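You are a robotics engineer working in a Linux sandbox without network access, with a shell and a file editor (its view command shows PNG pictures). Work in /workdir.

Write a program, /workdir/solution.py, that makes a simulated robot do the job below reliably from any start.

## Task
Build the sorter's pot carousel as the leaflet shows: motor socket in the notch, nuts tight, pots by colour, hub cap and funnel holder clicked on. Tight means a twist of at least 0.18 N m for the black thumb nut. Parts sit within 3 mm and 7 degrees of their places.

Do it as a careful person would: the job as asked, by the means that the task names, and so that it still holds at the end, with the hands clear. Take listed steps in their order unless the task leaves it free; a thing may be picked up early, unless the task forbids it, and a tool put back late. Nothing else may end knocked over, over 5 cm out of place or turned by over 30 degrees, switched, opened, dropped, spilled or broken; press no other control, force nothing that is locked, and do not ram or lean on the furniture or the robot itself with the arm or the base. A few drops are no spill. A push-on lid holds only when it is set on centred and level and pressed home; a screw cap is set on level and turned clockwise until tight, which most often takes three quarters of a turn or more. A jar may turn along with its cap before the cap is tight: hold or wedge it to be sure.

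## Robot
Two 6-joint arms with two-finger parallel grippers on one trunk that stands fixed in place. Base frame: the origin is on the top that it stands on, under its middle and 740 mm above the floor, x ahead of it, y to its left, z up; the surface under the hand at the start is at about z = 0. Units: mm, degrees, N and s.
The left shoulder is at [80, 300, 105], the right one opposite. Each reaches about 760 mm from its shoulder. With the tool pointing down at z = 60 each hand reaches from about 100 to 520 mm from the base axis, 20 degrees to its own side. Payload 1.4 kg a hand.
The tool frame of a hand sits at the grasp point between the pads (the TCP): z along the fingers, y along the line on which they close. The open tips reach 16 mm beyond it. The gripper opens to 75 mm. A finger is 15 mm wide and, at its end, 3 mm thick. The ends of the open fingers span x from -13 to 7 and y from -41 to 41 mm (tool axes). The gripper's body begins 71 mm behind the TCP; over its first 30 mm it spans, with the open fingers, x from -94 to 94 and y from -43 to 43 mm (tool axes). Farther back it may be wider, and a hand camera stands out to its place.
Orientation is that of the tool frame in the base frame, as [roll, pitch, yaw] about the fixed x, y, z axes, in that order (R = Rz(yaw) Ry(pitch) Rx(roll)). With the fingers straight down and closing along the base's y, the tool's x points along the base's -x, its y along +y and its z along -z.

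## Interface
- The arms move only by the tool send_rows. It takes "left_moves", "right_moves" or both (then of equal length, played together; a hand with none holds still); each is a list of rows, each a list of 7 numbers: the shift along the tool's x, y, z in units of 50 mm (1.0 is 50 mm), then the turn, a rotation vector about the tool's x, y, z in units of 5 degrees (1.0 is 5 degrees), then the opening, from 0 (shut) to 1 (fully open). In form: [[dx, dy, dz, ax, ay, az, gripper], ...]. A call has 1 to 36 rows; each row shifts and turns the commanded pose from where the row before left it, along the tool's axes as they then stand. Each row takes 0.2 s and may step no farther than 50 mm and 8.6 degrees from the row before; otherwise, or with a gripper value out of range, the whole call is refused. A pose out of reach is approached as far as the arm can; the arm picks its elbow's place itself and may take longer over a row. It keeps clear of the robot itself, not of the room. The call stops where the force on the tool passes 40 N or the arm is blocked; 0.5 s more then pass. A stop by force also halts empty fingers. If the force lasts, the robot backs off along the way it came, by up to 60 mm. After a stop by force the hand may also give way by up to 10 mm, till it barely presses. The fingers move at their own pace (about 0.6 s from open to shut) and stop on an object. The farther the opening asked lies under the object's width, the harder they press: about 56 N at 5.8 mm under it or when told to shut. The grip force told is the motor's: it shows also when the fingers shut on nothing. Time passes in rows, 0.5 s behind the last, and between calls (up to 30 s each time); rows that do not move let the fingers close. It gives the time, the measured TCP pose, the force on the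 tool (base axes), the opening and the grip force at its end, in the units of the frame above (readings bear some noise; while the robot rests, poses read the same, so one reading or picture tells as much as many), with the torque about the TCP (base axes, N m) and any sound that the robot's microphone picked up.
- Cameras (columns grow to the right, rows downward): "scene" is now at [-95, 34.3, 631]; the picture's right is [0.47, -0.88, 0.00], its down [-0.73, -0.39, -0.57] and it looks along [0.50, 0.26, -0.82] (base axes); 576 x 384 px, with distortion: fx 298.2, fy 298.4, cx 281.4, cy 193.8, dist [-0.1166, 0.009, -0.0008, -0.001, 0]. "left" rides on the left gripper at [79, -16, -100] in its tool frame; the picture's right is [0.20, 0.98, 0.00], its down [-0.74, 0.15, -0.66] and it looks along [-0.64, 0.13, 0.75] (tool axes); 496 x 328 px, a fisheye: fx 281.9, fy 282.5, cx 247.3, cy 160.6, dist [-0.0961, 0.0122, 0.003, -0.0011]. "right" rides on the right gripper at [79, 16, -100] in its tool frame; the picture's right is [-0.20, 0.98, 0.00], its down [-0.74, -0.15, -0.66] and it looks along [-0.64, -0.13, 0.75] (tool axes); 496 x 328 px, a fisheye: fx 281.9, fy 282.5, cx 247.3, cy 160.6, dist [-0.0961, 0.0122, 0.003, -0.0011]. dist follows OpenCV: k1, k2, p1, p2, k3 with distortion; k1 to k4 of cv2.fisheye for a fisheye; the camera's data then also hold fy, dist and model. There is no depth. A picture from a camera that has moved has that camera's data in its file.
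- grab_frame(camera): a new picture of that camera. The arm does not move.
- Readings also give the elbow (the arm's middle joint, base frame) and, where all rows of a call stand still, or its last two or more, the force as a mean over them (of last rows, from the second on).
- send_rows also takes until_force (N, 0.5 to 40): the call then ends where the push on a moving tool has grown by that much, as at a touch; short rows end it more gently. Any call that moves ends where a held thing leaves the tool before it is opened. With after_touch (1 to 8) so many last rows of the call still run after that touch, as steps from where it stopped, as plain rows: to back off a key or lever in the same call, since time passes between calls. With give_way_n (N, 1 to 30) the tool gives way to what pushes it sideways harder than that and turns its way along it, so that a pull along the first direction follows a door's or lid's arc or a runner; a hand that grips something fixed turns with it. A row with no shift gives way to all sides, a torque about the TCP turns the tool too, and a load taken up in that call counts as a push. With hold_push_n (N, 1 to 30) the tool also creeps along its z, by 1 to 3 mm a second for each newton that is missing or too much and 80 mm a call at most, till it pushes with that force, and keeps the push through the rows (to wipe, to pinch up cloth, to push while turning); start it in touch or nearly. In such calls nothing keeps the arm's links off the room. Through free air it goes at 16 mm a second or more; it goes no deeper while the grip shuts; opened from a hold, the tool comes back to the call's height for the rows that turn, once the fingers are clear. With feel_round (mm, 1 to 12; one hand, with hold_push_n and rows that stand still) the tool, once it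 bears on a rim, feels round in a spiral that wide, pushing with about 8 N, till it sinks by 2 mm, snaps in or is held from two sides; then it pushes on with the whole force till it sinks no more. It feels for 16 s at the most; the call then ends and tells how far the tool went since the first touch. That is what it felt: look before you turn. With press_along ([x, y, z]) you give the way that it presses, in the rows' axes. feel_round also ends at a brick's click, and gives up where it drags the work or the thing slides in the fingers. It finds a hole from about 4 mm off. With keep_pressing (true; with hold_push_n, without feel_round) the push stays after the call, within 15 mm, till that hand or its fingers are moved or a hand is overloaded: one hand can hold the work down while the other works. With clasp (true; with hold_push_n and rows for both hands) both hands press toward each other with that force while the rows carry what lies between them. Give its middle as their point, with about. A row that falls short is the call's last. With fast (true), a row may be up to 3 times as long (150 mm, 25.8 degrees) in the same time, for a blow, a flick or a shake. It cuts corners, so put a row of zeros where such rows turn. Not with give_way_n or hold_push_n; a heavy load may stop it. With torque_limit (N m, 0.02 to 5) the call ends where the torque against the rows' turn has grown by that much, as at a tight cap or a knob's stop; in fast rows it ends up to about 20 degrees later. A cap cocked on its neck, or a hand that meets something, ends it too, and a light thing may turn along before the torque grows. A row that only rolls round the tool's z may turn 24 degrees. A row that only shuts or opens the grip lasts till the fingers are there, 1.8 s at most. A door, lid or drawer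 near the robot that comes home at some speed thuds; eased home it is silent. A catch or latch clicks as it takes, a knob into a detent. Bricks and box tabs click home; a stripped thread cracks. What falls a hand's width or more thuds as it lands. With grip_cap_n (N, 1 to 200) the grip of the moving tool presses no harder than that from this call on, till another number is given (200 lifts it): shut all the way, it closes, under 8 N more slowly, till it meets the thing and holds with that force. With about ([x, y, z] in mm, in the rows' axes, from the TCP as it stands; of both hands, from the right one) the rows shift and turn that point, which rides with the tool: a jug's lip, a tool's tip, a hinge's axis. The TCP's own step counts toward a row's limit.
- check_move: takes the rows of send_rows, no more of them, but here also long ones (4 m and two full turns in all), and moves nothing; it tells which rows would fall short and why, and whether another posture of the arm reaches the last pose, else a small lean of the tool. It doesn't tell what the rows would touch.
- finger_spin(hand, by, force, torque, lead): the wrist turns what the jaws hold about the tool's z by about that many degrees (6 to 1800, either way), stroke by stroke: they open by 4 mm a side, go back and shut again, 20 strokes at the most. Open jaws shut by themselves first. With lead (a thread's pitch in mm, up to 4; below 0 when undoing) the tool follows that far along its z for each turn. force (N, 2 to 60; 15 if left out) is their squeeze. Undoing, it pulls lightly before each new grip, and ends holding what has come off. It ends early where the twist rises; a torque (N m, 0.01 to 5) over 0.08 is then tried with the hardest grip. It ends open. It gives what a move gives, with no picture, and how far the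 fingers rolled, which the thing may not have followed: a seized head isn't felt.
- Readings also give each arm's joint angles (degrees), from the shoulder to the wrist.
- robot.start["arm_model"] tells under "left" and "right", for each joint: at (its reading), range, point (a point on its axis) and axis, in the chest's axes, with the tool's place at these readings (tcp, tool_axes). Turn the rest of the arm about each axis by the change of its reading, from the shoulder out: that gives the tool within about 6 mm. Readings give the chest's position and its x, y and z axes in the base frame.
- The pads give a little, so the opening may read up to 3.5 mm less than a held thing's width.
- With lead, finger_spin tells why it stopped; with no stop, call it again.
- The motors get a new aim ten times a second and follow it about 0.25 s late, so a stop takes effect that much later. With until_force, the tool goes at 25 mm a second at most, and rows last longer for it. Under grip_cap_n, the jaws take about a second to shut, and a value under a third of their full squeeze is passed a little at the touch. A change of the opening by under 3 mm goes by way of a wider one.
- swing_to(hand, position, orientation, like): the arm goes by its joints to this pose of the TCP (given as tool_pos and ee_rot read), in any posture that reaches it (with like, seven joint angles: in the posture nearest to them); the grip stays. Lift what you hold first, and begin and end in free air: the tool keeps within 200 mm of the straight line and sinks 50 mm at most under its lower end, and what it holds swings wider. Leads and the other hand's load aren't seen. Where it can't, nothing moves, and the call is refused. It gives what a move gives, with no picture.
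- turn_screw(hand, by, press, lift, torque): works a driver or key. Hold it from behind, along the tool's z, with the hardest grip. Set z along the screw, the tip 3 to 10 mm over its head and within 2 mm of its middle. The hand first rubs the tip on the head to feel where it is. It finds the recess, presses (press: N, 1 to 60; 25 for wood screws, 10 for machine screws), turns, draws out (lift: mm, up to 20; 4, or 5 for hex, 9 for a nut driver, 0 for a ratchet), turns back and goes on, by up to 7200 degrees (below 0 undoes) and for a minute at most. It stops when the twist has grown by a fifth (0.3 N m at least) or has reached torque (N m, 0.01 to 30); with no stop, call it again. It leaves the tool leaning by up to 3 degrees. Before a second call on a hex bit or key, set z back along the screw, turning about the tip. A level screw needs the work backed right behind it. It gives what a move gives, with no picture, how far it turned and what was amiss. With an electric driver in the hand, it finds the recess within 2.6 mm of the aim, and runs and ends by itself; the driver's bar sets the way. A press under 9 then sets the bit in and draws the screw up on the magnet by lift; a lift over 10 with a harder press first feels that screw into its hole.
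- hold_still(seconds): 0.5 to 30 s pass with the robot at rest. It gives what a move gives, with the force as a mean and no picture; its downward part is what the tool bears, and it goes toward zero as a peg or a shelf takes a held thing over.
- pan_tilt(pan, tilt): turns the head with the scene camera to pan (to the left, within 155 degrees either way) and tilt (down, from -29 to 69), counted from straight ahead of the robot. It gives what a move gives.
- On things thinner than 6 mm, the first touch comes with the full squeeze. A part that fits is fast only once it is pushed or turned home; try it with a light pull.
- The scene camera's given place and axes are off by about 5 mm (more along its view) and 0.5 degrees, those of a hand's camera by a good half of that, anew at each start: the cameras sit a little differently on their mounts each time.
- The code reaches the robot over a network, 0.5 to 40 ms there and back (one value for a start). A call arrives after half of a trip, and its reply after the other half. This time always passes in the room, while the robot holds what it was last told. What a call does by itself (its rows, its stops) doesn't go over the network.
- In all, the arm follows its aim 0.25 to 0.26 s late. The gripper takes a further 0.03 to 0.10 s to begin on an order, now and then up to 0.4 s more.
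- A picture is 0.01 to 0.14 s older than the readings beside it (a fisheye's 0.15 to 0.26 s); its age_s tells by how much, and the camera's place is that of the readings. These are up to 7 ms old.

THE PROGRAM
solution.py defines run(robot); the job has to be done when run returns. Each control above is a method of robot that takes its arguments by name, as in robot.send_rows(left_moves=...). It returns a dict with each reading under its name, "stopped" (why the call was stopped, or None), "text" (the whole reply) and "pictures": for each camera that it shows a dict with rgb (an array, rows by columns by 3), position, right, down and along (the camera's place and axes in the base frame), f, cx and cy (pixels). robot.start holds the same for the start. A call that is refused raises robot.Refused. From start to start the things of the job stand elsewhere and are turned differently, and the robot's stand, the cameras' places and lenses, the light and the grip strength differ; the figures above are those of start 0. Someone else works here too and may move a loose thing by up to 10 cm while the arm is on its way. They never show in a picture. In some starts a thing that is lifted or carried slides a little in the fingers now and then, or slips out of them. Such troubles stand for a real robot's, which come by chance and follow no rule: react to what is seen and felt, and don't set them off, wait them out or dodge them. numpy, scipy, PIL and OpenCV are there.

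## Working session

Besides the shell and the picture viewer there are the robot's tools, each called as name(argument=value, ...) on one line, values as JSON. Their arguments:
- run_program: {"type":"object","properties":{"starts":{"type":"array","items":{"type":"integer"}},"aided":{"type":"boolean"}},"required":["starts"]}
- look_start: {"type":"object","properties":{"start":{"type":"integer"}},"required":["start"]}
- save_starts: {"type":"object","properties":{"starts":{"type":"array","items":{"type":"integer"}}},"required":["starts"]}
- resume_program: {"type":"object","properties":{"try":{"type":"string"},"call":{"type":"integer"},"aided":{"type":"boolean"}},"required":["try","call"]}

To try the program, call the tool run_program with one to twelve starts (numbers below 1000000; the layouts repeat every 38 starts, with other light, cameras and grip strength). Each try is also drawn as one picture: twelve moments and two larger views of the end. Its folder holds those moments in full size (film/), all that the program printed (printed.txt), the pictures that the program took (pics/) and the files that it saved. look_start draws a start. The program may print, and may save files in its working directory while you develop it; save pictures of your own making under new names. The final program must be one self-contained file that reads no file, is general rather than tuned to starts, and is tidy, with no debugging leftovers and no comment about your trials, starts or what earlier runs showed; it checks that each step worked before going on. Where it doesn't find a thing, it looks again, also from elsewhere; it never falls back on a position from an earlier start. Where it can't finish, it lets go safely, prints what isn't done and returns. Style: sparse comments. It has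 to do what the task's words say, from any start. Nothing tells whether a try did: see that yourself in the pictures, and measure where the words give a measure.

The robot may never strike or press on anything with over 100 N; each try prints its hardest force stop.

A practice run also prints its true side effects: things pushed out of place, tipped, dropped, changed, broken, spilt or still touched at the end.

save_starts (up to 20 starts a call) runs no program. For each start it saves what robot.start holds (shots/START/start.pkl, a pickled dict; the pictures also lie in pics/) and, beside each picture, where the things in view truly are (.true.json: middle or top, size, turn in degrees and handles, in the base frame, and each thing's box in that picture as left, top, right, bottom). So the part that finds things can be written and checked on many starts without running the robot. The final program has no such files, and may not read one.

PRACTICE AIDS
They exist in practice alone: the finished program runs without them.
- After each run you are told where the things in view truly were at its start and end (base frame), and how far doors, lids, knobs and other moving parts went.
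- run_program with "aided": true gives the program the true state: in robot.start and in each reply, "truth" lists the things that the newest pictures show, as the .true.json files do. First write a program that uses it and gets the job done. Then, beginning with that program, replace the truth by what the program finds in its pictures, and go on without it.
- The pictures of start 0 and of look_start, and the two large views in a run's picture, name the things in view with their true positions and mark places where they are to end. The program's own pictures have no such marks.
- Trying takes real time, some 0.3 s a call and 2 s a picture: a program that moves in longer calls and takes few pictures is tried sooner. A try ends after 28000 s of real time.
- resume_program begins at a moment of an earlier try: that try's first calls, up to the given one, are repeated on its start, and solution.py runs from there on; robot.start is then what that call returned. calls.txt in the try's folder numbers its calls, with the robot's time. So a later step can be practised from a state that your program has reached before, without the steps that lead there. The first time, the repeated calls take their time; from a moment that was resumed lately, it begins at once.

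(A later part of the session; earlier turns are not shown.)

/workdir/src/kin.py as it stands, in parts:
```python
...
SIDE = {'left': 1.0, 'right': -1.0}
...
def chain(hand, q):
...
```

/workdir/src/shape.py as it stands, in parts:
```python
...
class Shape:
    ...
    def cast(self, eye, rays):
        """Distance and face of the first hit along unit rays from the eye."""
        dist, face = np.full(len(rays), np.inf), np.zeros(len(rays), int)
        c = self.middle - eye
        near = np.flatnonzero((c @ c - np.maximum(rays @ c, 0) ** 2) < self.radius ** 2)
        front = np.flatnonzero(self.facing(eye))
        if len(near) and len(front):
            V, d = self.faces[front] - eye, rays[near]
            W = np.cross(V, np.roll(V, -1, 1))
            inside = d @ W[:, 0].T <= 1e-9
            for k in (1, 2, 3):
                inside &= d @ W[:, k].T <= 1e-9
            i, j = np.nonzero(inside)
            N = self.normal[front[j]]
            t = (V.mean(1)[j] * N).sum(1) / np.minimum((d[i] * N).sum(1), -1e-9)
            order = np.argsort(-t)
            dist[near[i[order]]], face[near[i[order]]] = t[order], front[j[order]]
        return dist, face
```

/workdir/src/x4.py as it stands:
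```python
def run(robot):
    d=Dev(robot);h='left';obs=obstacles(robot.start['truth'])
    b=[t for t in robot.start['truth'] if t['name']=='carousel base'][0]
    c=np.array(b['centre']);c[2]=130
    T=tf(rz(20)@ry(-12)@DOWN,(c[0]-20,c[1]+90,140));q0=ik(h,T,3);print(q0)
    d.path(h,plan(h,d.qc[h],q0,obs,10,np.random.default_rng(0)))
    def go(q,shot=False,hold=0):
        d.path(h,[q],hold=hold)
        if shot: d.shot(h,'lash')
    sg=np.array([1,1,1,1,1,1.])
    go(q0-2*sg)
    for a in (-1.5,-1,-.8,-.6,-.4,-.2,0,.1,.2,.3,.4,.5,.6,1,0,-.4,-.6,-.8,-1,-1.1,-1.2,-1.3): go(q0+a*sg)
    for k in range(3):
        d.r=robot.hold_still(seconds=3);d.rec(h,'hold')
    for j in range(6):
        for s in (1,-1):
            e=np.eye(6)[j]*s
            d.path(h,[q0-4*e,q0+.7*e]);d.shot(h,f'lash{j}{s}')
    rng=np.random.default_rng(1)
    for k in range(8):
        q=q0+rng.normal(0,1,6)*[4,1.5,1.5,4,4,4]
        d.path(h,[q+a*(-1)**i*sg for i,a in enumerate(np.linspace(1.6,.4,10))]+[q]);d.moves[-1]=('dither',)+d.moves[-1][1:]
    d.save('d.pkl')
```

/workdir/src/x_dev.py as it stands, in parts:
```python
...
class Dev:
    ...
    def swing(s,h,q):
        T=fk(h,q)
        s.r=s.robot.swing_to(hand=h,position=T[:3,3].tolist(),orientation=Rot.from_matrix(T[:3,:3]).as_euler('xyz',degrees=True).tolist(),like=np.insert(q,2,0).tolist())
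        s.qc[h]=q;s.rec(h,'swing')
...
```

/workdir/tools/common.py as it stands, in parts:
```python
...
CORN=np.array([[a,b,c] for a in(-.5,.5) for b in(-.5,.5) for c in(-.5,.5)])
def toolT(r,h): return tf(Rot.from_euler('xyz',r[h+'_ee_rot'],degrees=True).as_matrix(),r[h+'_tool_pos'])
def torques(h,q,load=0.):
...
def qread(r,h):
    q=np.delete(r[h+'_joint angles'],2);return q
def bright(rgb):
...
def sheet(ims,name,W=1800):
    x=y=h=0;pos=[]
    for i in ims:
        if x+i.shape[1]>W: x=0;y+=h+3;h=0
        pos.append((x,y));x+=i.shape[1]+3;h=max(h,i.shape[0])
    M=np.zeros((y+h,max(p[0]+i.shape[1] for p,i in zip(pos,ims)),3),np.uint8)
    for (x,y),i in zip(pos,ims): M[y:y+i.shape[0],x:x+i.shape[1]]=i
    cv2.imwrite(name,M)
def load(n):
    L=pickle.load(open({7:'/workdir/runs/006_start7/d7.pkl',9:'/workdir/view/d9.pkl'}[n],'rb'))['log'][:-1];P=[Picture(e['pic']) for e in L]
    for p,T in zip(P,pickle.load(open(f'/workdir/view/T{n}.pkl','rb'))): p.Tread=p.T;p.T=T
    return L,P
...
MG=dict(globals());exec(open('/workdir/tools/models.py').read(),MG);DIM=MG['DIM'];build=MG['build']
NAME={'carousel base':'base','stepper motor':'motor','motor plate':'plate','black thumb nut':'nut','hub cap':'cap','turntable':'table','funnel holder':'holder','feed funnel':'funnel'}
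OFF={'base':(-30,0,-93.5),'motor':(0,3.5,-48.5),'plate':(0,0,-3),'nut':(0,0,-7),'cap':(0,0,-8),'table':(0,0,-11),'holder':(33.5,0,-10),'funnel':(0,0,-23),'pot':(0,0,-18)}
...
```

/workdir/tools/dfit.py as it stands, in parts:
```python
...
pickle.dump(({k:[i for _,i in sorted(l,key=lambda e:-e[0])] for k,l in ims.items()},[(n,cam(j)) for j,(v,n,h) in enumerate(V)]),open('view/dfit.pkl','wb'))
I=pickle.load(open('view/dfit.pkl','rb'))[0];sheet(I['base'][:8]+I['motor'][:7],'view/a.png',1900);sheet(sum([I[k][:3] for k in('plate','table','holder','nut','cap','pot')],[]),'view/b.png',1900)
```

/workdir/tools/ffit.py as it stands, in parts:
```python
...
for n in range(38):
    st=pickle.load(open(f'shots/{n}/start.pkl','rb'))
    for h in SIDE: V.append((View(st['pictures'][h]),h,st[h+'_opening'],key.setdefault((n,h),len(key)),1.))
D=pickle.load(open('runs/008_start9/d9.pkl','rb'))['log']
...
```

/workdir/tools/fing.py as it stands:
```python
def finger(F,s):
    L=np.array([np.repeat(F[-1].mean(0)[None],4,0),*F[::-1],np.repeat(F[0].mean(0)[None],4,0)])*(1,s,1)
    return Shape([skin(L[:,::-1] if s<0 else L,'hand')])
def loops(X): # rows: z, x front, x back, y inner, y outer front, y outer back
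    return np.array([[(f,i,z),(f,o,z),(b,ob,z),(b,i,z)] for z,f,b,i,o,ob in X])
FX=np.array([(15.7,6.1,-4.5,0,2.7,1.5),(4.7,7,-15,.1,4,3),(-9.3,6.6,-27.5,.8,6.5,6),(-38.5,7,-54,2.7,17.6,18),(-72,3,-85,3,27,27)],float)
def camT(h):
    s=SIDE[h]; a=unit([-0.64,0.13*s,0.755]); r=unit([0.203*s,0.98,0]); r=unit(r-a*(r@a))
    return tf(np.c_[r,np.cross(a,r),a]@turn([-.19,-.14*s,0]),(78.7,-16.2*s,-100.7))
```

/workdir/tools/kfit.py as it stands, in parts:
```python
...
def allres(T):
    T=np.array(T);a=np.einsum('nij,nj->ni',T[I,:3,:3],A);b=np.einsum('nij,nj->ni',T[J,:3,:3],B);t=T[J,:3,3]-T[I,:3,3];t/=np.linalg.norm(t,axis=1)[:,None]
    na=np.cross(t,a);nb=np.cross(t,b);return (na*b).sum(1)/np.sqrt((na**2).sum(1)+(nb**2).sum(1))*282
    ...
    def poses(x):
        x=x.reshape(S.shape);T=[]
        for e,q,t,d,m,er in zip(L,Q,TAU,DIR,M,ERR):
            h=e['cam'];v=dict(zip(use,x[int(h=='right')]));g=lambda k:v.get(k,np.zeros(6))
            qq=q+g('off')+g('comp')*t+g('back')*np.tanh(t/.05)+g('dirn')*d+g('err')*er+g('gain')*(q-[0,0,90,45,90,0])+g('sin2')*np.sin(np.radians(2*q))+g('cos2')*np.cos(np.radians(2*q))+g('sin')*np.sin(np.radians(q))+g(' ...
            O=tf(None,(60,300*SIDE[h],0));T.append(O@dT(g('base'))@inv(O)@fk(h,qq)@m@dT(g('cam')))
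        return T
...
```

```bash
cd /workdir && cat > tools/o8.py <<'E'
from common import *
def jac(h,q):
    C=chain(h,q);s=SIDE[h];ax=np.array([-s*C[0][:3,2],C[1][:3,1],C[2][:3,1],C[3][:3,1],-s*C[4][:3,0],-s*C[5][:3,2]])
    return np.c_[np.cross(ax,C[6][:3,3]-np.array([c[:3,3] for c in C[:6]]))/1000,ax].T
M=pickle.load(open('runs/009_start7/d.pkl','rb'))['moves'];q0=np.array([ 11.57,-8.68,108.2,70.21,96.25,31.])
for k,h,qc,q,r in M[2:]:
    tau=jac(h,q).T@np.r_[r[h+'_wrist_force'],r[h+'_ft_torque']]
    print(k[:4],r['time'],np.round((qc-q0)[0],1),q-q0,'e',qc-q,'tau',tau)
E
python3 tools/o8.py
```

```text
rows 3.2 -0.0 [-0.37  0.18 -0.4   0.69 -0.65 -0.5 ] e [ 0.37 -0.18  0.4  -0.69  0.65  0.5 ] tau [-0.38 -0.32 -1.53 -1.01  0.28 -0.09]
rows 3.9 -2.0 [-1.67 -1.72 -1.2  -1.31 -1.65 -1.5 ] e [-0.33 -0.28 -0.8  -0.69 -0.35 -0.5 ] tau [ 0.25  0.14 -0.4  -0.44 -0.18  0.17]
rows 4.7 -1.5 [-1.37 -1.62 -1.1  -1.41 -1.35 -1.4 ] e [-0.13  0.12 -0.4  -0.09 -0.15 -0.1 ] tau [-0.13  0.11  0.11  0.03  0.06 -0.07]
rows 5.4 -1.0 [-1.17 -1.62 -1.1  -1.31 -1.05 -1.2 ] e [0.17 0.62 0.1  0.31 0.05 0.2 ] tau [-0.17 -0.26 -0.32 -0.05  0.12 -0.08]
rows 6.1 -0.8 [-1.07 -1.32 -1.   -1.31 -1.15 -1.2 ] e [0.27 0.52 0.2  0.51 0.35 0.4 ] tau [-0.09 -0.17 -0.12  0.06  0.1  -0.07]
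rows 6.8 -0.6 [-0.77 -1.02 -0.9  -1.11 -0.75 -1.1 ] e [0.17 0.42 0.3  0.51 0.15 0.5 ] tau [-0.14 -0.3  -0.31 -0.01  0.1  -0.06]
rows 7.6 -0.4 [-0.67 -1.02 -0.5  -0.91 -0.85 -0.8 ] e [0.27 0.62 0.1  0.51 0.45 0.4 ] tau [-0.21 -0.31 -0.34  0.01  0.14 -0.1 ]
rows 8.3 -0.2 [-0.37 -0.72 -0.5  -0.71 -0.55 -0.7 ] e [0.17 0.52 0.3  0.51 0.35 0.5 ] tau [-0.25 -0.55 -0.62 -0.02  0.17 -0.06]
rows 9.0 -0.0 [-0.17 -0.62 -0.3  -0.51 -0.15 -0.3 ] e [0.17 0.62 0.3  0.51 0.15 0.3 ] tau [-0.21 -0.17 -0.41 -0.22  0.11 -0.09]
rows 9.7 0.1 [-0.17 -0.42 -0.2  -0.51 -0.25 -0.4 ] e [0.27 0.52 0.3  0.61 0.35 0.5 ] tau [-0.3  -0.63 -0.7   0.01  0.23 -0.09]
rows 10.5 0.2 [-0.17 -0.32 -0.1  -0.41 -0.25 -0.4 ] e [0.37 0.52 0.3  0.61 0.45 0.6 ] tau [-0.06 -0.21 -0.45 -0.24  0.03  0.01]
rows 11.2 0.3 [ 0.13  0.08  0.   -0.11  0.15  0.3 ] e [0.17 0.22 0.3  0.41 0.15 0.  ] tau [-0.25 -0.15 -0.1   0.05  0.17 -0.1 ]
rows 11.9 0.4 [ 0.13  0.08  0.1  -0.11  0.15  0.2 ] e [0.27 0.32 0.3  0.51 0.25 0.2 ] tau [-0.33 -0.37 -0.61 -0.27  0.27 -0.09]
rows 12.6 0.5 [ 0.13  0.08  0.1  -0.01  0.15  0.2 ] e [0.37 0.42 0.4  0.51 0.35 0.3 ] tau [-0.05 -0.17 -0.21 -0.04  0.03 -0.  ]
rows 13.4 0.6 [0.43 0.38 0.3  0.29 0.45 0.4 ] e [0.17 0.22 0.3  0.31 0.15 0.2 ] tau [-0.28  0.04 -0.06 -0.11  0.22 -0.1 ]
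rows 14.1 1.0 [0.83 0.48 1.   0.29 0.65 0.5 ] e [ 0.17  0.52 -0.    0.71  0.35  0.5 ] tau [-0.31 -0.48 -0.78 -0.22  0.19 -0.05]
rows 14.8 -0.0 [0.33 0.38 0.9  0.09 0.15 0.2 ] e [-0.33 -0.38 -0.9  -0.09 -0.15 -0.2 ] tau [ 0.48  0.31  0.11 -0.2  -0.35  0.1 ]
rows 15.5 -0.4 [-0.17  0.08  0.4  -0.11 -0.15 -0.1 ] e [-0.23 -0.48 -0.8  -0.29 -0.25 -0.3 ] tau [ 0.21  0.35  0.36 -0.02 -0.11  0.05]
rows 16.2 -0.6 [-0.27 -0.12  0.2  -0.21 -0.15 -0.1 ] e [-0.33 -0.48 -0.8  -0.39 -0.45 -0.5 ] tau [ 0.07  0.38  0.53  0.11 -0.08  0.05]
rows 17.0 -0.8 [-0.37 -0.32 -0.1  -0.51 -0.25 -0.4 ] e [-0.43 -0.48 -0.7  -0.29 -0.55 -0.4 ] tau [ 0.32  0.31  0.25 -0.06 -0.23  0.13]
rows 17.7 -1.0 [-0.57 -0.42 -0.3  -0.61 -0.45 -0.5 ] e [-0.43 -0.58 -0.7  -0.39 -0.55 -0.5 ] tau [ 0.24  0.46  0.76  0.2  -0.12  0.03]
rows 18.5 -1.1 [-0.77 -0.42 -0.6  -0.81 -0.75 -0.7 ] e [-0.33 -0.68 -0.5  -0.29 -0.35 -0.4 ] tau [ 0.04  0.45  0.97  0.48 -0.04  0.04]
rows 19.2 -1.2 [-0.87 -0.52 -0.6  -0.81 -0.75 -0.7 ] e [-0.33 -0.68 -0.6  -0.39 -0.45 -0.5 ] tau [ 0.    0.27  0.63  0.33 -0.03  0.04]
rows 20.0 -1.3 [-0.87 -0.82 -0.6  -1.11 -0.75 -0.7 ] e [-0.43 -0.48 -0.7  -0.19 -0.55 -0.6 ] tau [ 0.01  0.61  0.54 -0.05  0.04  0.03]
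hold 23.5 -1.3 [-0.87 -0.82 -0.6  -1.11 -0.75 -0.7 ] e [-0.43 -0.48 -0.7  -0.19 -0.55 -0.6 ] tau [ 0.29  0.36  0.14 -0.19 -0.17  0.09]
hold 27.0 -1.3 [-0.87 -0.82 -0.7  -1.11 -0.75 -0.7 ] e [-0.43 -0.48 -0.6  -0.19 -0.55 -0.6 ] tau [ 0.11  0.4   0.29 -0.08 -0.06  0.08]
hold 30.5 -1.3 [-0.87 -0.92 -0.7  -1.11 -0.75 -0.7 ] e [-0.43 -0.38 -0.6  -0.19 -0.55 -0.6 ] tau [-0.02  0.19  0.25  0.08  0.05 -0.02]
rows 31.4 0.7 [ 0.33 -0.32 -0.2  -0.41 -0.25 -0.2 ] e [0.37 0.32 0.2  0.41 0.25 0.2 ] tau [-0.3  -0.44 -1.02 -0.46  0.21 -0.03]
rows 32.4 -0.7 [-0.37 -0.32  0.   -0.31 -0.15 -0.2 ] e [-0.33  0.32 -0.    0.31  0.15  0.2 ] tau [ 0.18 -0.12 -0.82 -0.7  -0.11  0.07]
rows 33.3 -0.0 [-0.17 -0.02  0.1  -0.31 -0.15 -0.3 ] e [ 0.17  0.72 -0.1   0.31  0.15  0.3 ] tau [ 0.07 -0.54 -1.16 -0.44 -0.08  0.05]
rows 34.3 -0.0 [ 0.03 -0.22  0.   -0.21 -0.05 -0.2 ] e [-0.03 -0.48 -0.    0.21  0.05  0.2 ] tau [ 0.07 -0.2  -1.01 -0.76 -0.06  0.05]
rows 35.2 -0.0 [ 0.03 -0.12  0.2  -0.21 -0.05 -0.1 ] e [-0.03  0.12  0.5   0.21  0.05  0.1 ] tau [-0.14 -0.38 -1.06 -0.54  0.12  0.02]
rows 36.2 -0.0 [ 0.03 -0.02  0.2  -0.21 -0.05 -0.1 ] e [-0.03  0.02 -0.9   0.21  0.05  0.1 ] tau [-0.45  0.26  0.88  0.52  0.31 -0.14]
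rows 37.2 -0.0 [ 0.03 -0.02  0.2   0.19  0.05  0.  ] e [-0.03  0.02 -0.2   0.51 -0.05  0.  ] tau [-0.06  0.3   0.88  0.41  0.09 -0.06]
rows 38.1 -0.0 [ 0.03 -0.02  0.2  -0.21  0.05  0.1 ] e [-0.03  0.02 -0.2  -0.49 -0.05 -0.1 ] tau [-0.02  0.02 -0.03  0.05  0.03  0.05]
rows 39.1 -0.0 [ 0.13 -0.02  0.2  -0.11  0.65  0.1 ] e [-0.13  0.02 -0.2   0.11  0.05 -0.1 ] tau [-0.3   0.1   0.25  0.11  0.16 -0.06]
rows 40.0 -0.0 [ 0.13 -0.02  0.1  -0.21 -0.25  0.1 ] e [-0.13  0.02 -0.1   0.21 -0.45 -0.1 ] tau [-0.29  0.37  1.06  0.55  0.24 -0.1 ]
rows 41.1 -0.0 [-0.07 -0.02  0.2  -0.11 -0.15  0.4 ] e [ 0.07  0.02 -0.2   0.11  0.15  0.3 ] tau [ 0.14  0.26  0.51  0.17 -0.07 -0.05]
rows 42.0 -0.0 [ 0.03 -0.02  0.2  -0.11 -0.15 -0.1 ] e [-0.03  0.02 -0.2   0.11  0.15 -0.6 ] tau [ 0.19  0.2   0.68  0.43 -0.16 -0.01]
dith 45.2 1.4 [ 1.53  1.08  0.7  -5.11  3.55  1.8 ] e [-0.15  0.16 -0.21 -0.1   0.07 -0.01] tau [ 0.2   0.24  0.39  0.12 -0.19  0.01]
dith 48.5 -2.2 [-1.97  0.98  0.7   1.19  0.05  2.3 ] e [-0.18 -0.11 -0.16 -0.01  0.06 -0.11] tau [ 0.18 -0.14 -0.37 -0.15 -0.16  0.05]
dith 51.6 -3.0 [-2.87 -0.02 -0.8   2.39  0.15 -1.3 ] e [-0.08 -0.22  0.07  0.01  0.01  0.13] tau [-0.11  0.01 -0.45 -0.41  0.11 -0.04]
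dith 55.0 -3.1 [-3.07 -0.22  0.   -1.01  5.15  3.9 ] e [-0.06 -0.16  0.01 -0.09  0.02  0.13] tau [-0.08  0.39  0.75  0.25  0.05 -0.04]
dith 58.1 -10.8 [-10.87  -2.82  -0.1   -1.61   0.85   1.  ] e [ 0.02 -0.01 -0.16 -0.07  0.   -0.13] tau [ 0.32 -0.01 -0.45 -0.42 -0.26  0.14]
dith 61.6 8.5 [ 8.53 -1.52 -0.5   8.09  2.45  2.5 ] e [-0.06 -0.15 -0.07  0.09  0.14  0.16] tau [ 0.23  0.1   0.28  0.11 -0.2   0.04]
dith 64.7 -2.1 [-2.17 -2.22  0.2   0.49 -4.95 -2.9 ] e [ 0.11 -0.25  0.05 -0.05  0.04  0.17] tau [ 0.06  0.05  0.45  0.34 -0.01 -0.06]
dith 68.0 -0.3 [-0.37 -1.32 -0.2   0.39  0.25 -1.9 ] e [ 0.08 -0.09  0.05 -0.   -0.11 -0.12] tau [ 0.1   0.14  0.28  0.14 -0.03 -0.04]
```

```bash
cd /workdir
mkdir -p prog dev && cat > prog/10_geom.py <<'E'
"""Builds the pot carousel: finds the parts by their shapes, then sets each one in place under the hand's camera."""
import cv2
import numpy as np
from scipy.spatial.transform import Rotation

# ---------------------------------------------------------------- geometry and kinematics (mm, degrees)

SIDE = {'left': 1.0, 'right': -1.0}
LOW = np.array([-148., -88, 2, -88, 2, -118])
HIGH = np.array([173., 118, 175, 88, 178, 118])
norm = np.linalg.norm


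def shift(x=0.0, y=0.0, z=0.0):
    p = np.stack(np.broadcast_arrays(x, y, z), -1)
    T = np.tile(np.eye(4), p.shape[:-1] + (1, 1))
    T[..., :3, 3] = p
    return T


def spin(axis, angle):
    a, i, j = np.radians(angle), (axis + 1) % 3, (axis + 2) % 3
    T = np.tile(np.eye(4), np.shape(a) + (1, 1))
    T[..., i, i] = T[..., j, j] = np.cos(a)
    T[..., j, i], T[..., i, j] = np.sin(a), -np.sin(a)
    return T


def rx(angle):
    return spin(0, angle)


def ry(angle):
    return spin(1, angle)


def rz(angle):
    return spin(2, angle)


def frame(R, p=(0, 0, 0)):
    T = np.eye(4)
    T[:3, :3], T[:3, 3] = R, p
    return T


def inv(T):
    return np.linalg.inv(T)


def apply(T, P):
    return P @ np.swapaxes(T[..., :3, :3], -1, -2) + (T[..., None, :3, 3] if T.ndim > 2 else T[:3, 3])


def unit(v):
    return v / (norm(v, axis=-1, keepdims=True) + 1e-12)


def wrap(a, period=360.0):
    return (a + period / 2) % period - period / 2


def ramp(v, lo, hi):
    return np.clip((v - lo) / (hi - lo), 0, 1)


def twist(v):
    """The pose of a shift and a rotation vector."""
    return frame(Rotation.from_rotvec(v[3:], degrees=True).as_matrix(), v[:3])


def untwist(T):
    return np.r_[T[:3, 3], Rotation.from_matrix(T[:3, :3]).as_rotvec(degrees=True)]


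def adjoint(T):
    A = np.kron(np.eye(2), T[:3, :3])
    A[:3, 3:] = np.radians(np.cross(T[:3, 3], T[:3, :3].T).T)
    return A


def heading(T):
    return np.degrees(np.arctan2(T[..., 1, 0] - T[..., 0, 1], T[..., 0, 0] + T[..., 1, 1]))


def tilt(T):
    return np.degrees(np.arccos(np.clip(T[..., 2, 2], -1, 1)))


LINKS = [shift(60, 0, 64.1), shift(20, 0, 41), shift(0, 0, 264), shift(-60, 0, 245), shift(0, 0, 74.1), shift()]
TCP = shift(44, 0, 166.3)
AXES = [2, 1, 1, 1, 0, 2]


def chain(hand, q):
    """Frames of the six links and of the tool."""
    s = SIDE[hand]
    angles = (q - (0, 0, 0, 0, 90, 0)) * (-s, 1, 1, 1, -s, -s)
    frames = [shift(0, 300 * s, 0)]
    for j in range(6):
        frames.append(frames[-1] @ LINKS[j] @ spin(AXES[j], angles[..., j]))
    return frames[1:] + [frames[-1] @ TCP]


def fk(hand, q):
    return chain(hand, q)[-1]


def joint_axes(hand, q):
    """Points on the joints' axes, and their directions."""
    s, frames = SIDE[hand], chain(hand, q)[:6]
    directions = np.array([T[:3, k] for T, k in zip(frames, AXES)]) * np.c_[[-s, 1, 1, 1, -s, -s]]
    return np.array([T[:3, 3] for T in frames]), directions


def jacobian(hand, q, point):
    """Shift of a point that rides with the tool, and the tool's turn, for a degree of each joint."""
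    at, direction = joint_axes(hand, q)
    return np.c_[np.radians(np.cross(direction, point - at)), direction].T


def ik(hand, T):
    """Joint angles for tool poses; NaN where the arm is too short."""
    s = SIDE[hand]
    w = (T @ inv(TCP))[..., :3, 3] - (60, 300 * s, 105.1)
    azimuth = np.degrees(np.arctan2(w[..., 1], w[..., 0]))
    M = rz(-azimuth) @ T
    pitch = np.arctan2(M[..., 0, 2], M[..., 2, 2])
    u, v = np.hypot(w[..., 0], w[..., 1]) - 20 - 74.1 * np.sin(pitch), w[..., 2] - 74.1 * np.cos(pitch)
    fore = np.hypot(60, 245)
    c = (u * u + v * v - 264 ** 2 - fore ** 2) / (2 * 264 * fore)
    bend = np.arccos(np.where(np.abs(c) < 0.985, c, np.nan))
    q2 = np.degrees(np.arctan2(u, v) - np.arctan2(fore * np.sin(bend), 264 + fore * c))
    q3 = np.degrees(bend + np.arctan2(60, 245))
    return np.stack([-s * azimuth, q2, q3, wrap(np.degrees(pitch) - q2 - q3),
                     90 + s * np.degrees(np.arcsin(np.clip(M[..., 1, 2], -1, 1))),
                     -s * np.degrees(np.arctan2(M[..., 1, 0], M[..., 1, 1]))], -1)


def slack(q):
    """Degrees left to the nearest joint limit."""
    return np.nan_to_num(np.minimum(q - LOW, HIGH - q).min(-1), nan=-90.0)


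def gravity(hand, q, load):
    """The weight's torque on each joint in N m, with a load in kg at the TCP."""
    frames, (at, direction) = chain(hand, q), joint_axes(hand, q)
    masses = [(1, 1.47, (0, 0, 132)), (2, 0.98, (-54, 0, 121)), (3, 0.47, (0, 0, 55)), (4, 0.4, (0, 0, 0)),
              (5, 0.73, (12, 0, 70)), (6, load, (0, 0, 0))]
    torque = np.zeros(6)
    for link, mass, centre in masses:
        lever = apply(frames[link], np.array(centre)) - at
        torque[:link + 1] += (direction * np.cross(lever, (0, 0, -9.81e-3 * mass))).sum(1)[:link + 1]
    return torque


def camera_mount(hand):
    s = SIDE[hand]
    along = unit(np.array([-0.6415, 0.129 * s, 0.756]))
    down = unit(np.cross(along, (0.2015 * s, 0.9795, 0.004 * s)))
    return frame(np.c_[np.cross(down, along), down, along], (78.7, -16.2 * s, -100.7))
E
cat > /tmp/t.py <<'E'
exec(open('/workdir/prog/10_geom.py').read())
G={};exec(open('/workdir/src/kin.py').read(),G);exec(open('/workdir/tools/fing.py').read(),G)
np.set_printoptions(precision=4,suppress=True)
q=np.array([10,20,70,50,80,30.])
for h in SIDE:
    print(np.abs(fk(h,q)-G['fk'](h,q)).max(),ik(h,fk(h,np.array([q,q+3]))),untwist(inv(camera_mount(h))@G['camT'](h)));print(G['camT'](h))
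E
python3 /tmp/t.py; grep -h -A3 -i "tray" shots/7/pics/*.true.json | head -0; python3 - <<'E'
import json,glob,collections
C=collections.defaultdict(list)
for n in range(38):
    seen={}
    for f in sorted(glob.glob(f'/workdir/shots/{n}/pics/*.true.json')):
        t=json.load(open(f))
        for x in (t if isinstance(t,list) else t.get('things',t)): seen[x['name']]=x
    for k,x in seen.items(): C[k].append((n,x))
for k,l in C.items():
    if any(w in k for w in('pot ','nut','motor','turntable','base','cap','funnel','sorting')) and 'tray' not in k: continue
    print(k,len(l),l[0][1].get('size'),' '.join(f"{n}:({x['centre'][0]:.0f},{x['centre'][1]:.0f}|{x.get('yaw',0):.0f})" for n,x in l[:38] if 'shirt' not in k or 'basket' in k))
E
```

```text
0.0 [[10. 20. 70. 50. 80. 30.]
 [13. 23. 73. 53. 83. 33.]] [ 0.     -0.      0.     -0.1726 -0.0668  0.0908]
[[   0.1997   -0.7385   -0.6441   78.7   ]
 [   0.9799    0.153     0.1283  -16.2   ]
 [   0.0038   -0.6567    0.7541 -100.7   ]
 [   0.        0.        0.        1.    ]]
0.0 [[10. 20. 70. 50. 80. 30.]
 [13. 23. 73. 53. 83. 33.]] [-0.     -0.      0.     -0.1726  0.0668 -0.0908]
[[  -0.1997   -0.7385   -0.6441   78.7   ]
 [   0.9799   -0.153    -0.1283   16.2   ]
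 [  -0.0038   -0.6567    0.7541 -100.7   ]
 [   0.        0.        0.        1.    ]]
teal club t-shirt 31 None 
shirt basket 34 [340.0, 260.0, 80.0] 0:(340,-232|180) 1:(340,-232|180) 2:(340,-232|180) 4:(340,-332|180) 5:(340,-232|180) 6:(340,-232|180) 7:(340,-432|180) 8:(340,-432|180) 9:(340,-332|180) 10:(340,-332|180) 11:(340,-332|180) 12:(340,-332|180) 13:(340,-332|180) 14:(340,-432|180) 15:(340,-332|180) 17:(340,-432|180) 19:(340,-332|180) 21:(340,-432|180) 22:(340,-532|180) 23:(340,-232|180) 24:(340,-432|180) 25:(340,-232|180) 26:(340,-532|180) 27:(340,-432|180) 28:(340,-332|180) 29:(340,-432|180) 30:(340,-232|180) 31:(340,-332|180) 32:(340,-332|180) 33:(340,-332|180) 34:(340,-232|180) 35:(340,-532|180) 36:(340,-232|180) 37:(340,-432|180)
carousel leaflet 16 [420.0, 193.0, 265.0] 0:(612,340|-88) 1:(606,318|-90) 5:(615,301|-89) 6:(610,352|-91) 9:(612,279|-89) 10:(610,261|-90) 12:(616,253|-90) 13:(612,233|-90) 15:(612,213|-90) 19:(611,236|-91) 23:(610,350|-90) 28:(609,276|-89) 30:(610,330|-91) 31:(610,250|-90) 32:(616,253|-90) 34:(608,370|-89)
grey pot tray 23 [290.0, 280.0, 10.0] 2:(350,633|-90) 3:(350,233|-90) 7:(350,433|-90) 8:(350,433|-90) 14:(350,433|-90) 16:(350,233|-90) 17:(350,433|-90) 18:(350,233|-90) 20:(350,233|-90) 21:(350,433|-90) 22:(352,330|-90) 24:(349,418|-89) 25:(350,633|-90) 26:(350,333|-90) 27:(350,433|-90) 28:(350,533|-90) 29:(350,433|-90) 31:(352,518|-90) 32:(350,533|-90) 33:(350,533|-90) 35:(350,333|-90) 36:(356,638|-91) 37:(350,433|-90)
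white motor tray 7 [290.0, 280.0, 40.0] 3:(350,-333|-90) 16:(350,-333|-90) 18:(350,-333|-90) 20:(350,-333|-90) 22:(350,-233|-90) 26:(358,-189|-90) 35:(350,-233|-90)
green plug 4 [16.0, 14.0, 52.0] 3:(260,432|180) 16:(260,432|180) 18:(260,432|180) 20:(260,432|180)
blue plug 2 [16.0, 14.0, 47.0] 4:(207,734|-180) 16:(207,434|-180)
yellow plug 1 [16.0, 14.0, 51.0] 11:(155,732|180)
```

```bash
cd /workdir && python3 - <<'E'
p='prog/10_geom.py';s=open(p).read()
i=s.index('def camera_mount')
s=s[:i]+'''def camera_mount(hand):
    s = SIDE[hand]
    along = unit(np.array([-0.6438, 0.1297 * s, 0.7541]))
    down = unit(np.cross(along, (0.1996 * s, 0.9799, 0.0019 * s)))
    return frame(np.c_[np.cross(down, along), down, along], (78.7, -15.6 * s, -100.1))
'''
open(p,'w').write(s)
E
cat >> /tmp/t.py <<'E'
E
python3 /tmp/t.py | grep -A0 "\]\] \["; cat > tools/o9.py <<'E'
from common import *
ims=[]
for n in (3,20,4,26,11,36):
    st=pickle.load(open(f'shots/{n}/start.pkl','rb'));im=st['pictures']['scene']['rgb'][...,::-1].copy();cv2.putText(im,str(n),(3,14),0,.5,(0,0,255));ims.append(im)
sheet(ims,'view/a.png',1880)
E
python3 tools/o9.py
```

```text
 [13. 23. 73. 53. 83. 33.]] [-0.5891  0.303  -0.5303  0.0023 -0.0793 -0.0722]
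--
 [13. 23. 73. 53. 83. 33.]] [ 0.5891  0.303  -0.5303  0.0023  0.0793  0.0722]
```

View /workdir/view/a.png

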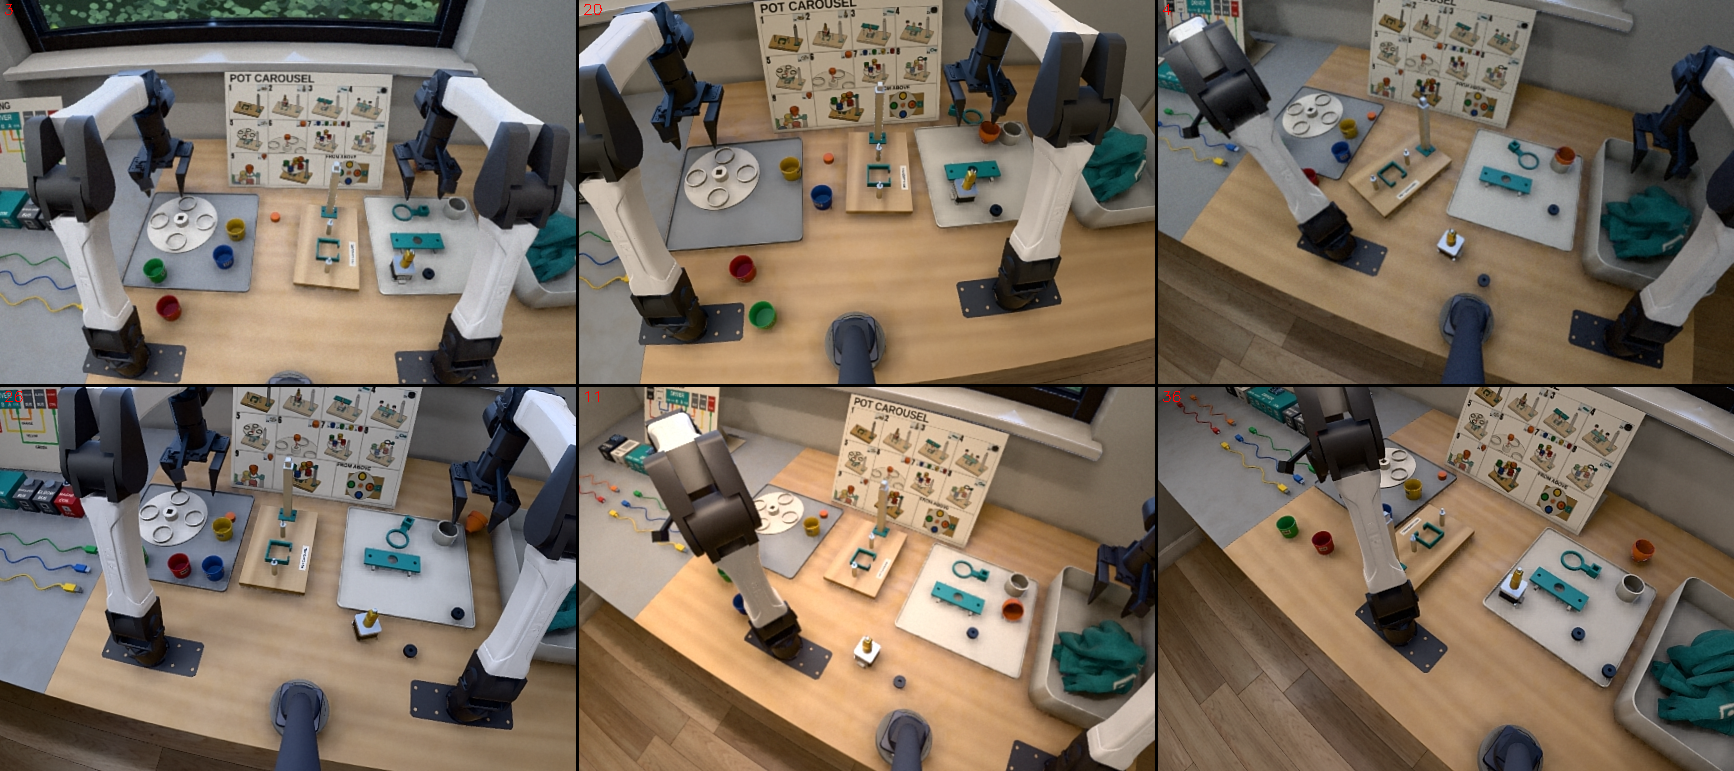

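```bash
cd /workdir && cat > prog/20_shapes.py <<'E'


# ---------------------------------------------------------------- shapes: skins to see, solids to keep clear of

PAINTS = ['none', 'teal', 'orange', 'red', 'yellow', 'green', 'blue', 'brass', 'black', 'hand', 'plain']


def ring(r, z, x=0.0, y=0.0, n=32):
    a, r = np.arange(n) * 2 * np.pi / n, r * (1 + 3.3 / n ** 2)
    return np.c_[x + r * np.cos(a), y + r * np.sin(a), np.full(n, float(z))]


def square(hx, hy, z, x=0.0, y=0.0, n=4):
    a = (np.arange(n) + (0.5 if n == 4 else 0)) * 2 * np.pi / n
    m = np.maximum(np.abs(np.cos(a)), np.abs(np.sin(a)))
    return np.c_[x + hx * np.cos(a) / m, y + hy * np.sin(a) / m, np.full(n, float(z))]


def rounded(hx, hy, r, z, n=3):
    a = np.radians(np.linspace(0, 90, n))
    corner = np.c_[hx - r + r * np.cos(a), hy - r + r * np.sin(a), np.full(n, float(z))]
    return np.vstack([corner, corner[::-1] * (-1, 1, 1), corner * (-1, -1, 1), corner[::-1] * (1, -1, 1)])


def skin(loops, paint):
    """Quads between loops that run from the bottom's middle, up the outside, to the top's middle."""
    L = np.array(loops, float)
    M = np.roll(L, -1, 1)
    quads = np.stack([L[:-1], M[:-1], M[1:], L[1:]], 2)
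    paint = [paint] * len(quads) if isinstance(paint, str) else paint
    return quads, np.repeat([[PAINTS.index(p)] for p in paint], L.shape[1], 1)


def lathe(profile, paint, x=0.0, y=0.0, n=32):
    return skin([ring(r, z, x, y, n) for r, z in profile], paint)


def tube(inner, outer, z0, z1, paint, x=0.0, y=0.0, n=32):
    return lathe([(inner, z0), (outer, z0), (outer, z1), (inner, z1), (inner, z0)], paint, x, y, n)


def rod(r, z0, z1, paint, x=0.0, y=0.0, n=24):
    return lathe([(0, z0), (r, z0), (r, z1), (0, z1)], paint, x, y, n)


def block(x0, x1, y0, y1, z0, z1, paint):
    x, y, hx, hy = (x0 + x1) / 2, (y0 + y1) / 2, (x1 - x0) / 2, (y1 - y0) / 2
    return skin([square(k * hx, k * hy, z, x, y) for k, z in ((0, z0), (1, z0), (1, z1), (0, z1))], paint)


def box(x0, x1, y0, y1, z0, z1, corner=0.0):
    return [(x0 + x1) / 2, (y0 + y1) / 2, (z0 + z1) / 2, (x1 - x0) / 2, (y1 - y0) / 2, (z1 - z0) / 2, corner]


def drum(r, z0, z1, x=0.0, y=0.0):
    return box(x - r, x + r, y - r, y + r, z0, z1, r)


class Shape:
    def __init__(self, skins):
        faces, paints, ends, sides, n = [], [], [], [], 0
        for quads, paint in skins:
            k = n + np.arange(paint.size).reshape(paint.shape)
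            n += paint.size
            faces.append(quads.reshape(-1, 4, 3))
            paints.append(paint.ravel())
            ends += [quads[:, :, :2].reshape(-1, 2, 3), quads[:, :, 1:3].reshape(-1, 2, 3)]
            sides += [np.c_[k.ravel(), np.roll(k, 1, 0).ravel()], np.c_[k.ravel(), np.roll(k, -1, 1).ravel()]]
        self.faces, self.paint = np.vstack(faces), np.concatenate(paints)
        self.ends, self.sides = np.vstack(ends), np.vstack(sides)
        self.normal = unit(np.cross(self.faces[:, 2] - self.faces[:, 0], self.faces[:, 3] - self.faces[:, 1]))
        self.level = (self.faces.mean(1) * self.normal).sum(1)
        a, b = self.sides.T
        self.sharp = ((self.normal[a] * self.normal[b]).sum(1) < 0.8) | (self.paint[a] != self.paint[b])
        self.points = np.unique(self.faces.reshape(-1, 3).round(2), axis=0)
        self.middle = (self.points.min(0) + self.points.max(0)) / 2
        self.radius = norm(self.points - self.middle, axis=1).max()

    def facing(self, eye):
        return self.normal @ eye > self.level

    def cast(self, eye, rays):
        """Distance and face of the first hit along unit rays from the eye."""
        dist, face = np.full(len(rays), np.inf), np.zeros(len(rays), int)
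        c = self.middle - eye
        near = np.flatnonzero(c @ c - np.maximum(rays @ c, 0) ** 2 < self.radius ** 2 if norm(c) > self.radius
                              else np.ones(len(rays)))
        if len(near):
            front = np.flatnonzero(self.facing(eye))
            V, d = self.faces[front] - eye, rays[near].astype(np.float32)
            W = np.cross(V, np.roll(V, -1, 1)).astype(np.float32)
            i, j = np.nonzero((d @ W[:, 0].T <= 0) & (d @ W[:, 1].T <= 0) & (d @ W[:, 2].T <= 0) & (d @ W[:, 3].T <= 0))
            N = self.normal[front[j]]
            t = (self.level[front[j]] - N @ eye) / np.minimum((rays[near[i]] * N).sum(1), -1e-9)
            order = np.argsort(-t)
            dist[near[i[order]]], face[near[i[order]]] = t[order], front[j[order]]
        return dist, face


def finger_shape(side):
    rows = [(-72, 3, -85, 3, 27, 27), (-38.1, 6.75, -54.5, 2.75, 18, 16), (-11.15, 6.65, -29.7, 0.98, 6.95, 6),
            (3.67, 6.73, -16.2, 0.11, 4.3, 3), (15.9, 5.95, -4.74, 0.09, 2.79, 1.5)]
    L = np.array([[(f, i, z), (f, o, z), (b, ob, z), (b, i, z)] for z, f, b, i, o, ob in rows])
    L = np.array([[L[0].mean(0)] * 4, *L, [L[-1].mean(0)] * 4]) * (1, side, 1)
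    return Shape([skin(L[:, ::side], 'hand')])


FINGERS = {side: finger_shape(side) for side in (-1, 1)}
PALM = Shape([block(-90, 4, -66, 66, -105, -61, 'hand')])


class Grip:
    """The fingers close on a point of the part, depth mm from their tips, across the part's y turned by an azimuth."""

    def __init__(self, point, width, depth, azimuths=range(0, 360, 15), leans=range(-24, 43, 6)):
        self.point, self.width, self.depth = np.array(point, float), width, depth
        self.round, self.azimuths, self.leans = len(azimuths) > 4, list(azimuths), list(leans)

    def pose(self, azimuth, lean):
        return shift(*self.point) @ rz(azimuth) @ ry(180.0 - lean) @ shift(-0.5, 0, self.depth - 16)


class Kind:
    """What a part looks like and how it is held; turns is the number of yaws that look alike, 0 if round."""

    def __init__(self, skins, solids, paint=None, grips=(), turns=1, mass=0.02, rough=False):
        self.shape, self.solids, self.paint = Shape(skins), np.array(solids, float), paint
        self.grips, self.turns, self.mass, self.rough = grips, turns, mass, rough


def base_kind():
    skins = [block(-85, 135, -70, 70, 5, 20.8, 'plain'), block(-32, 32, -63, -49, 20.8, 21, 'plain'),
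             block(-25.4, 25.4, 22, 25.4, 20.8, 34.2, 'teal'), block(95.6, 128.4, -19.5, 19.5, 20.8, 25, 'teal'),
             block(103.1, 120.9, -8.9, 8.9, 25, 171, 'plain'), block(106.1, 117.9, -5.9, 5.9, 171, 186.3, 'plain')]
    solids = [box(-85, 135, -70, 70, 0, 21), box(-26, 26, -26, 26, 21, 35), box(95, 129, -20, 20, 21, 25),
              box(103, 121, -9, 9, 21, 171), box(106, 118, -6, 6, 171, 187)]
    for s in (-1, 1):
        skins += [block(*sorted((22 * s, 25.4 * s)), -25.4, 22, 20.8, 34.2, 'teal'),
                  block(*sorted((10.2 * s, 22 * s)), -25.4, -22, 20.8, 34.2, 'teal'),
                  lathe([(0, 20.8), (6, 20.8), (6, 61), (2.8, 61), (2.8, 73.4), (0, 73.4)], 'plain', 50 * s, n=16)]
        solids += [drum(6, 21, 61, 50 * s), drum(3, 61, 74, 50 * s)]
    return Kind(skins, solids, 'teal')


def motor_kind():
    body = [rounded(21, 21, 3.2, z, 2) * (k, k, 1) for k, z in ((0, 0), (1, 0), (1, 9.1), (1, 30.6), (1, 40), (0, 40))]
    skins = [skin(body, ['plain', 'plain', 'black', 'plain', 'plain']), rod(10.25, 40.1, 65.9, 'brass'),
             block(-6.9, 6.9, -6.9, 6.9, 65.9, 85.9, 'brass'), rod(3.5, 85.9, 97, 'plain', n=16),
             block(-7.8, 7.8, -27.9, -21, 0, 8.7, 'plain'), block(-14.2, 14.2, -21.2, -21, 11.9, 27.9, 'plain')]
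    solids = [box(-21, 21, -21, 21, 0, 40), box(-8, 8, -28, -21, 0, 9), drum(10, 40, 86), drum(3.5, 86, 97)]
    return Kind(skins, solids, 'brass', [Grip((0, 0, 56), 20.5, 9)], mass=0.3)


def plate_kind():
    skins = [skin([ring(r, 0, x, n=24), square(half, 20.9, 0, x, n=24), square(half, 20.9, 6, x, n=24),
                   ring(r, 6, x, n=24), ring(r, 0, x, n=24)], 'teal')
             for x, half, r in ((0, 38, 11.9), (-50, 12, 3.7), (50, 12, 3.7))]
    return Kind(skins, [box(-62, 62, -21, 21, 0, 6)], 'teal', [Grip((0, 0, 3), 42, 5.5, (0, 180))], 2, 0.035)


def turntable_kind():
    hole = [square(7.1, 7.1, z, n=64) for z in (0, 22)]
    outside = [ring(r, z, n=64) for r, z in ((88.1, 0), (88.1, 4), (17, 4), (17, 22))]
    seats = [(59, 0), (0, 59), (-59, 0), (0, -59)]
    skins = [skin([hole[0], *outside, hole[1], hole[0]], 'plain')] + [tube(21.6, 24.3, 4, 11.2, 'plain', *p) for p in seats]
    solids = [drum(88, 0, 4), drum(17, 4, 22)] + [drum(24.5, 4, 11, *p) for p in seats]
    return Kind(skins, solids, None, [Grip((0, 0, 15), 34, 7)], 4, 0.12)


def holder_kind():
    socket = skin([square(k, k, z) for k, z in ((6.2, 0), (11, 0), (11, 20), (6.2, 20), (6.2, 0))], 'teal')
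    skins = [tube(21.8, 26.8, 0, 6.4, 'teal', -53), block(-29, -11, -8, 8, 0, 6.4, 'teal'), socket]
    solids = [drum(27, 0, 6.5, -53), box(-29, -11, -8, 8, 0, 6.5), box(-11, 11, -11, 11, 0, 20)]
    return Kind(skins, solids, 'teal', [Grip((0, 0, 11.5), 22, 7, (0, 180)), Grip((0, 0, 14.5), 22, 5, (90, 270))])


def funnel_kind():
    profile = [(6, 0), (8, 0), (8, 6), (21, 26), (21, 32), (24, 32), (24, 46), (22, 46), (19, 26), (6, 6), (6, 0)]
    solids = [drum(9, 0, 8), drum(16, 8, 18), drum(21, 18, 32), drum(24, 32, 46)]
    grip = Grip((0, 0, 39), 48, 7, leans=[*range(-180, -24, 12), *range(-24, 48, 6), *range(48, 180, 12)])
    return Kind([lathe(profile, 'orange')], solids, 'orange', [grip], 0)


def pot_kind(colour):
    return Kind([lathe([(0, 0), (19.7, 0), (21.8, 36.4), (0, 36.4)], colour)], [drum(20.5, 0, 12), drum(22, 12, 36)],
                colour, [Grip((0, 0, 29), 43, 9)], 0)


def nut_kind():
    profile = [(3.6, 0), (9.3, 0), (9.3, 4), (12.6, 4), (12.6, 14), (3.6, 14), (3.6, 0)]
    return Kind([lathe(profile, 'black', n=24)], [drum(9.5, 0, 4), drum(13, 4, 14)], 'black',
                [Grip((0, 0, 9.5), 25.5, 4.5)], 0)


def tray_kind(turns, skins=(), solids=()):
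    loops = [rounded(140 - k, 145 - k, 12 - k, z) for k, z in ((0, 0), (0, 10), (2.5, 10), (2.5, 4))]
    walls = [box(-140, 140, *sorted((141 * s, 145 * s)), 0, 10) for s in (-1, 1)]
    walls += [box(*sorted((136 * s, 140 * s)), -145, 145, 0, 10) for s in (-1, 1)]
    return Kind([skin([loops[0] * (0, 0, 1), *loops, loops[-1] * (0, 0, 1)], 'plain'), *skins],
                [box(-140, 140, -145, 145, 0, 4), *walls, *solids], turns=turns, rough=True)


COLOURS = {'blue': 270, 'green': 180, 'yellow': 90, 'red': 0}
KINDS = {
    'base': base_kind(), 'motor': motor_kind(), 'plate': plate_kind(), 'turntable': turntable_kind(),
    'holder': holder_kind(), 'funnel': funnel_kind(), 'first nut': nut_kind(), 'second nut': nut_kind(),
    'cap': Kind([rod(11.7, 0, 16, 'orange')], [drum(12, 0, 16)], 'orange', [Grip((0, 0, 10), 24, 6)], 0),
    **{f'{colour} pot': pot_kind(colour) for colour in COLOURS},
    'grey tray': tray_kind(2),
    'white tray': tray_kind(1, [tube(21, 24, 4, 40, 'plain', 88, -88)],
                            [drum(25, 4, 40, 88, -88), box(-38, 22, -4, 4, 4, 12), box(-38, 22, 66, 74, 4, 12)]),
    'basket': Kind([skin([rounded(170 * k, 130 * k, 25 * k, z) for k, z in ((0, 0), (0.93, 0), (1, 80), (0, 80))], 'plain')],
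                   [box(-170, 170, -130, 130, 0, 80, 20), box(-140, 140, -100, 100, 80, 125, 40)], turns=2, rough=True),
    'leaflet': Kind([block(0, 2, -210, 210, 0, 297, 'plain')], [box(0, 40, -210, 210, 0, 297)], rough=True),
}
E
cat > prog/30_view.py <<'E'


# ---------------------------------------------------------------- pictures

HUES = {'teal': (178, 22, 0.3), 'orange': (20, 11, 0.62), 'red': (356, 14, 0.55), 'yellow': (47, 11, 0.62),
        'green': (125, 30, 0.4), 'blue': (222, 18, 0.58), 'brass': (44, 12, 0.62)}


def sample(image, uv):
    flat = uv.reshape(-1, 1, 2) if uv.ndim == 2 else uv.reshape(-1, uv.shape[-2], 2)
    if flat.size == 0:
        return np.zeros(uv.shape[:-1] + image.shape[2:])
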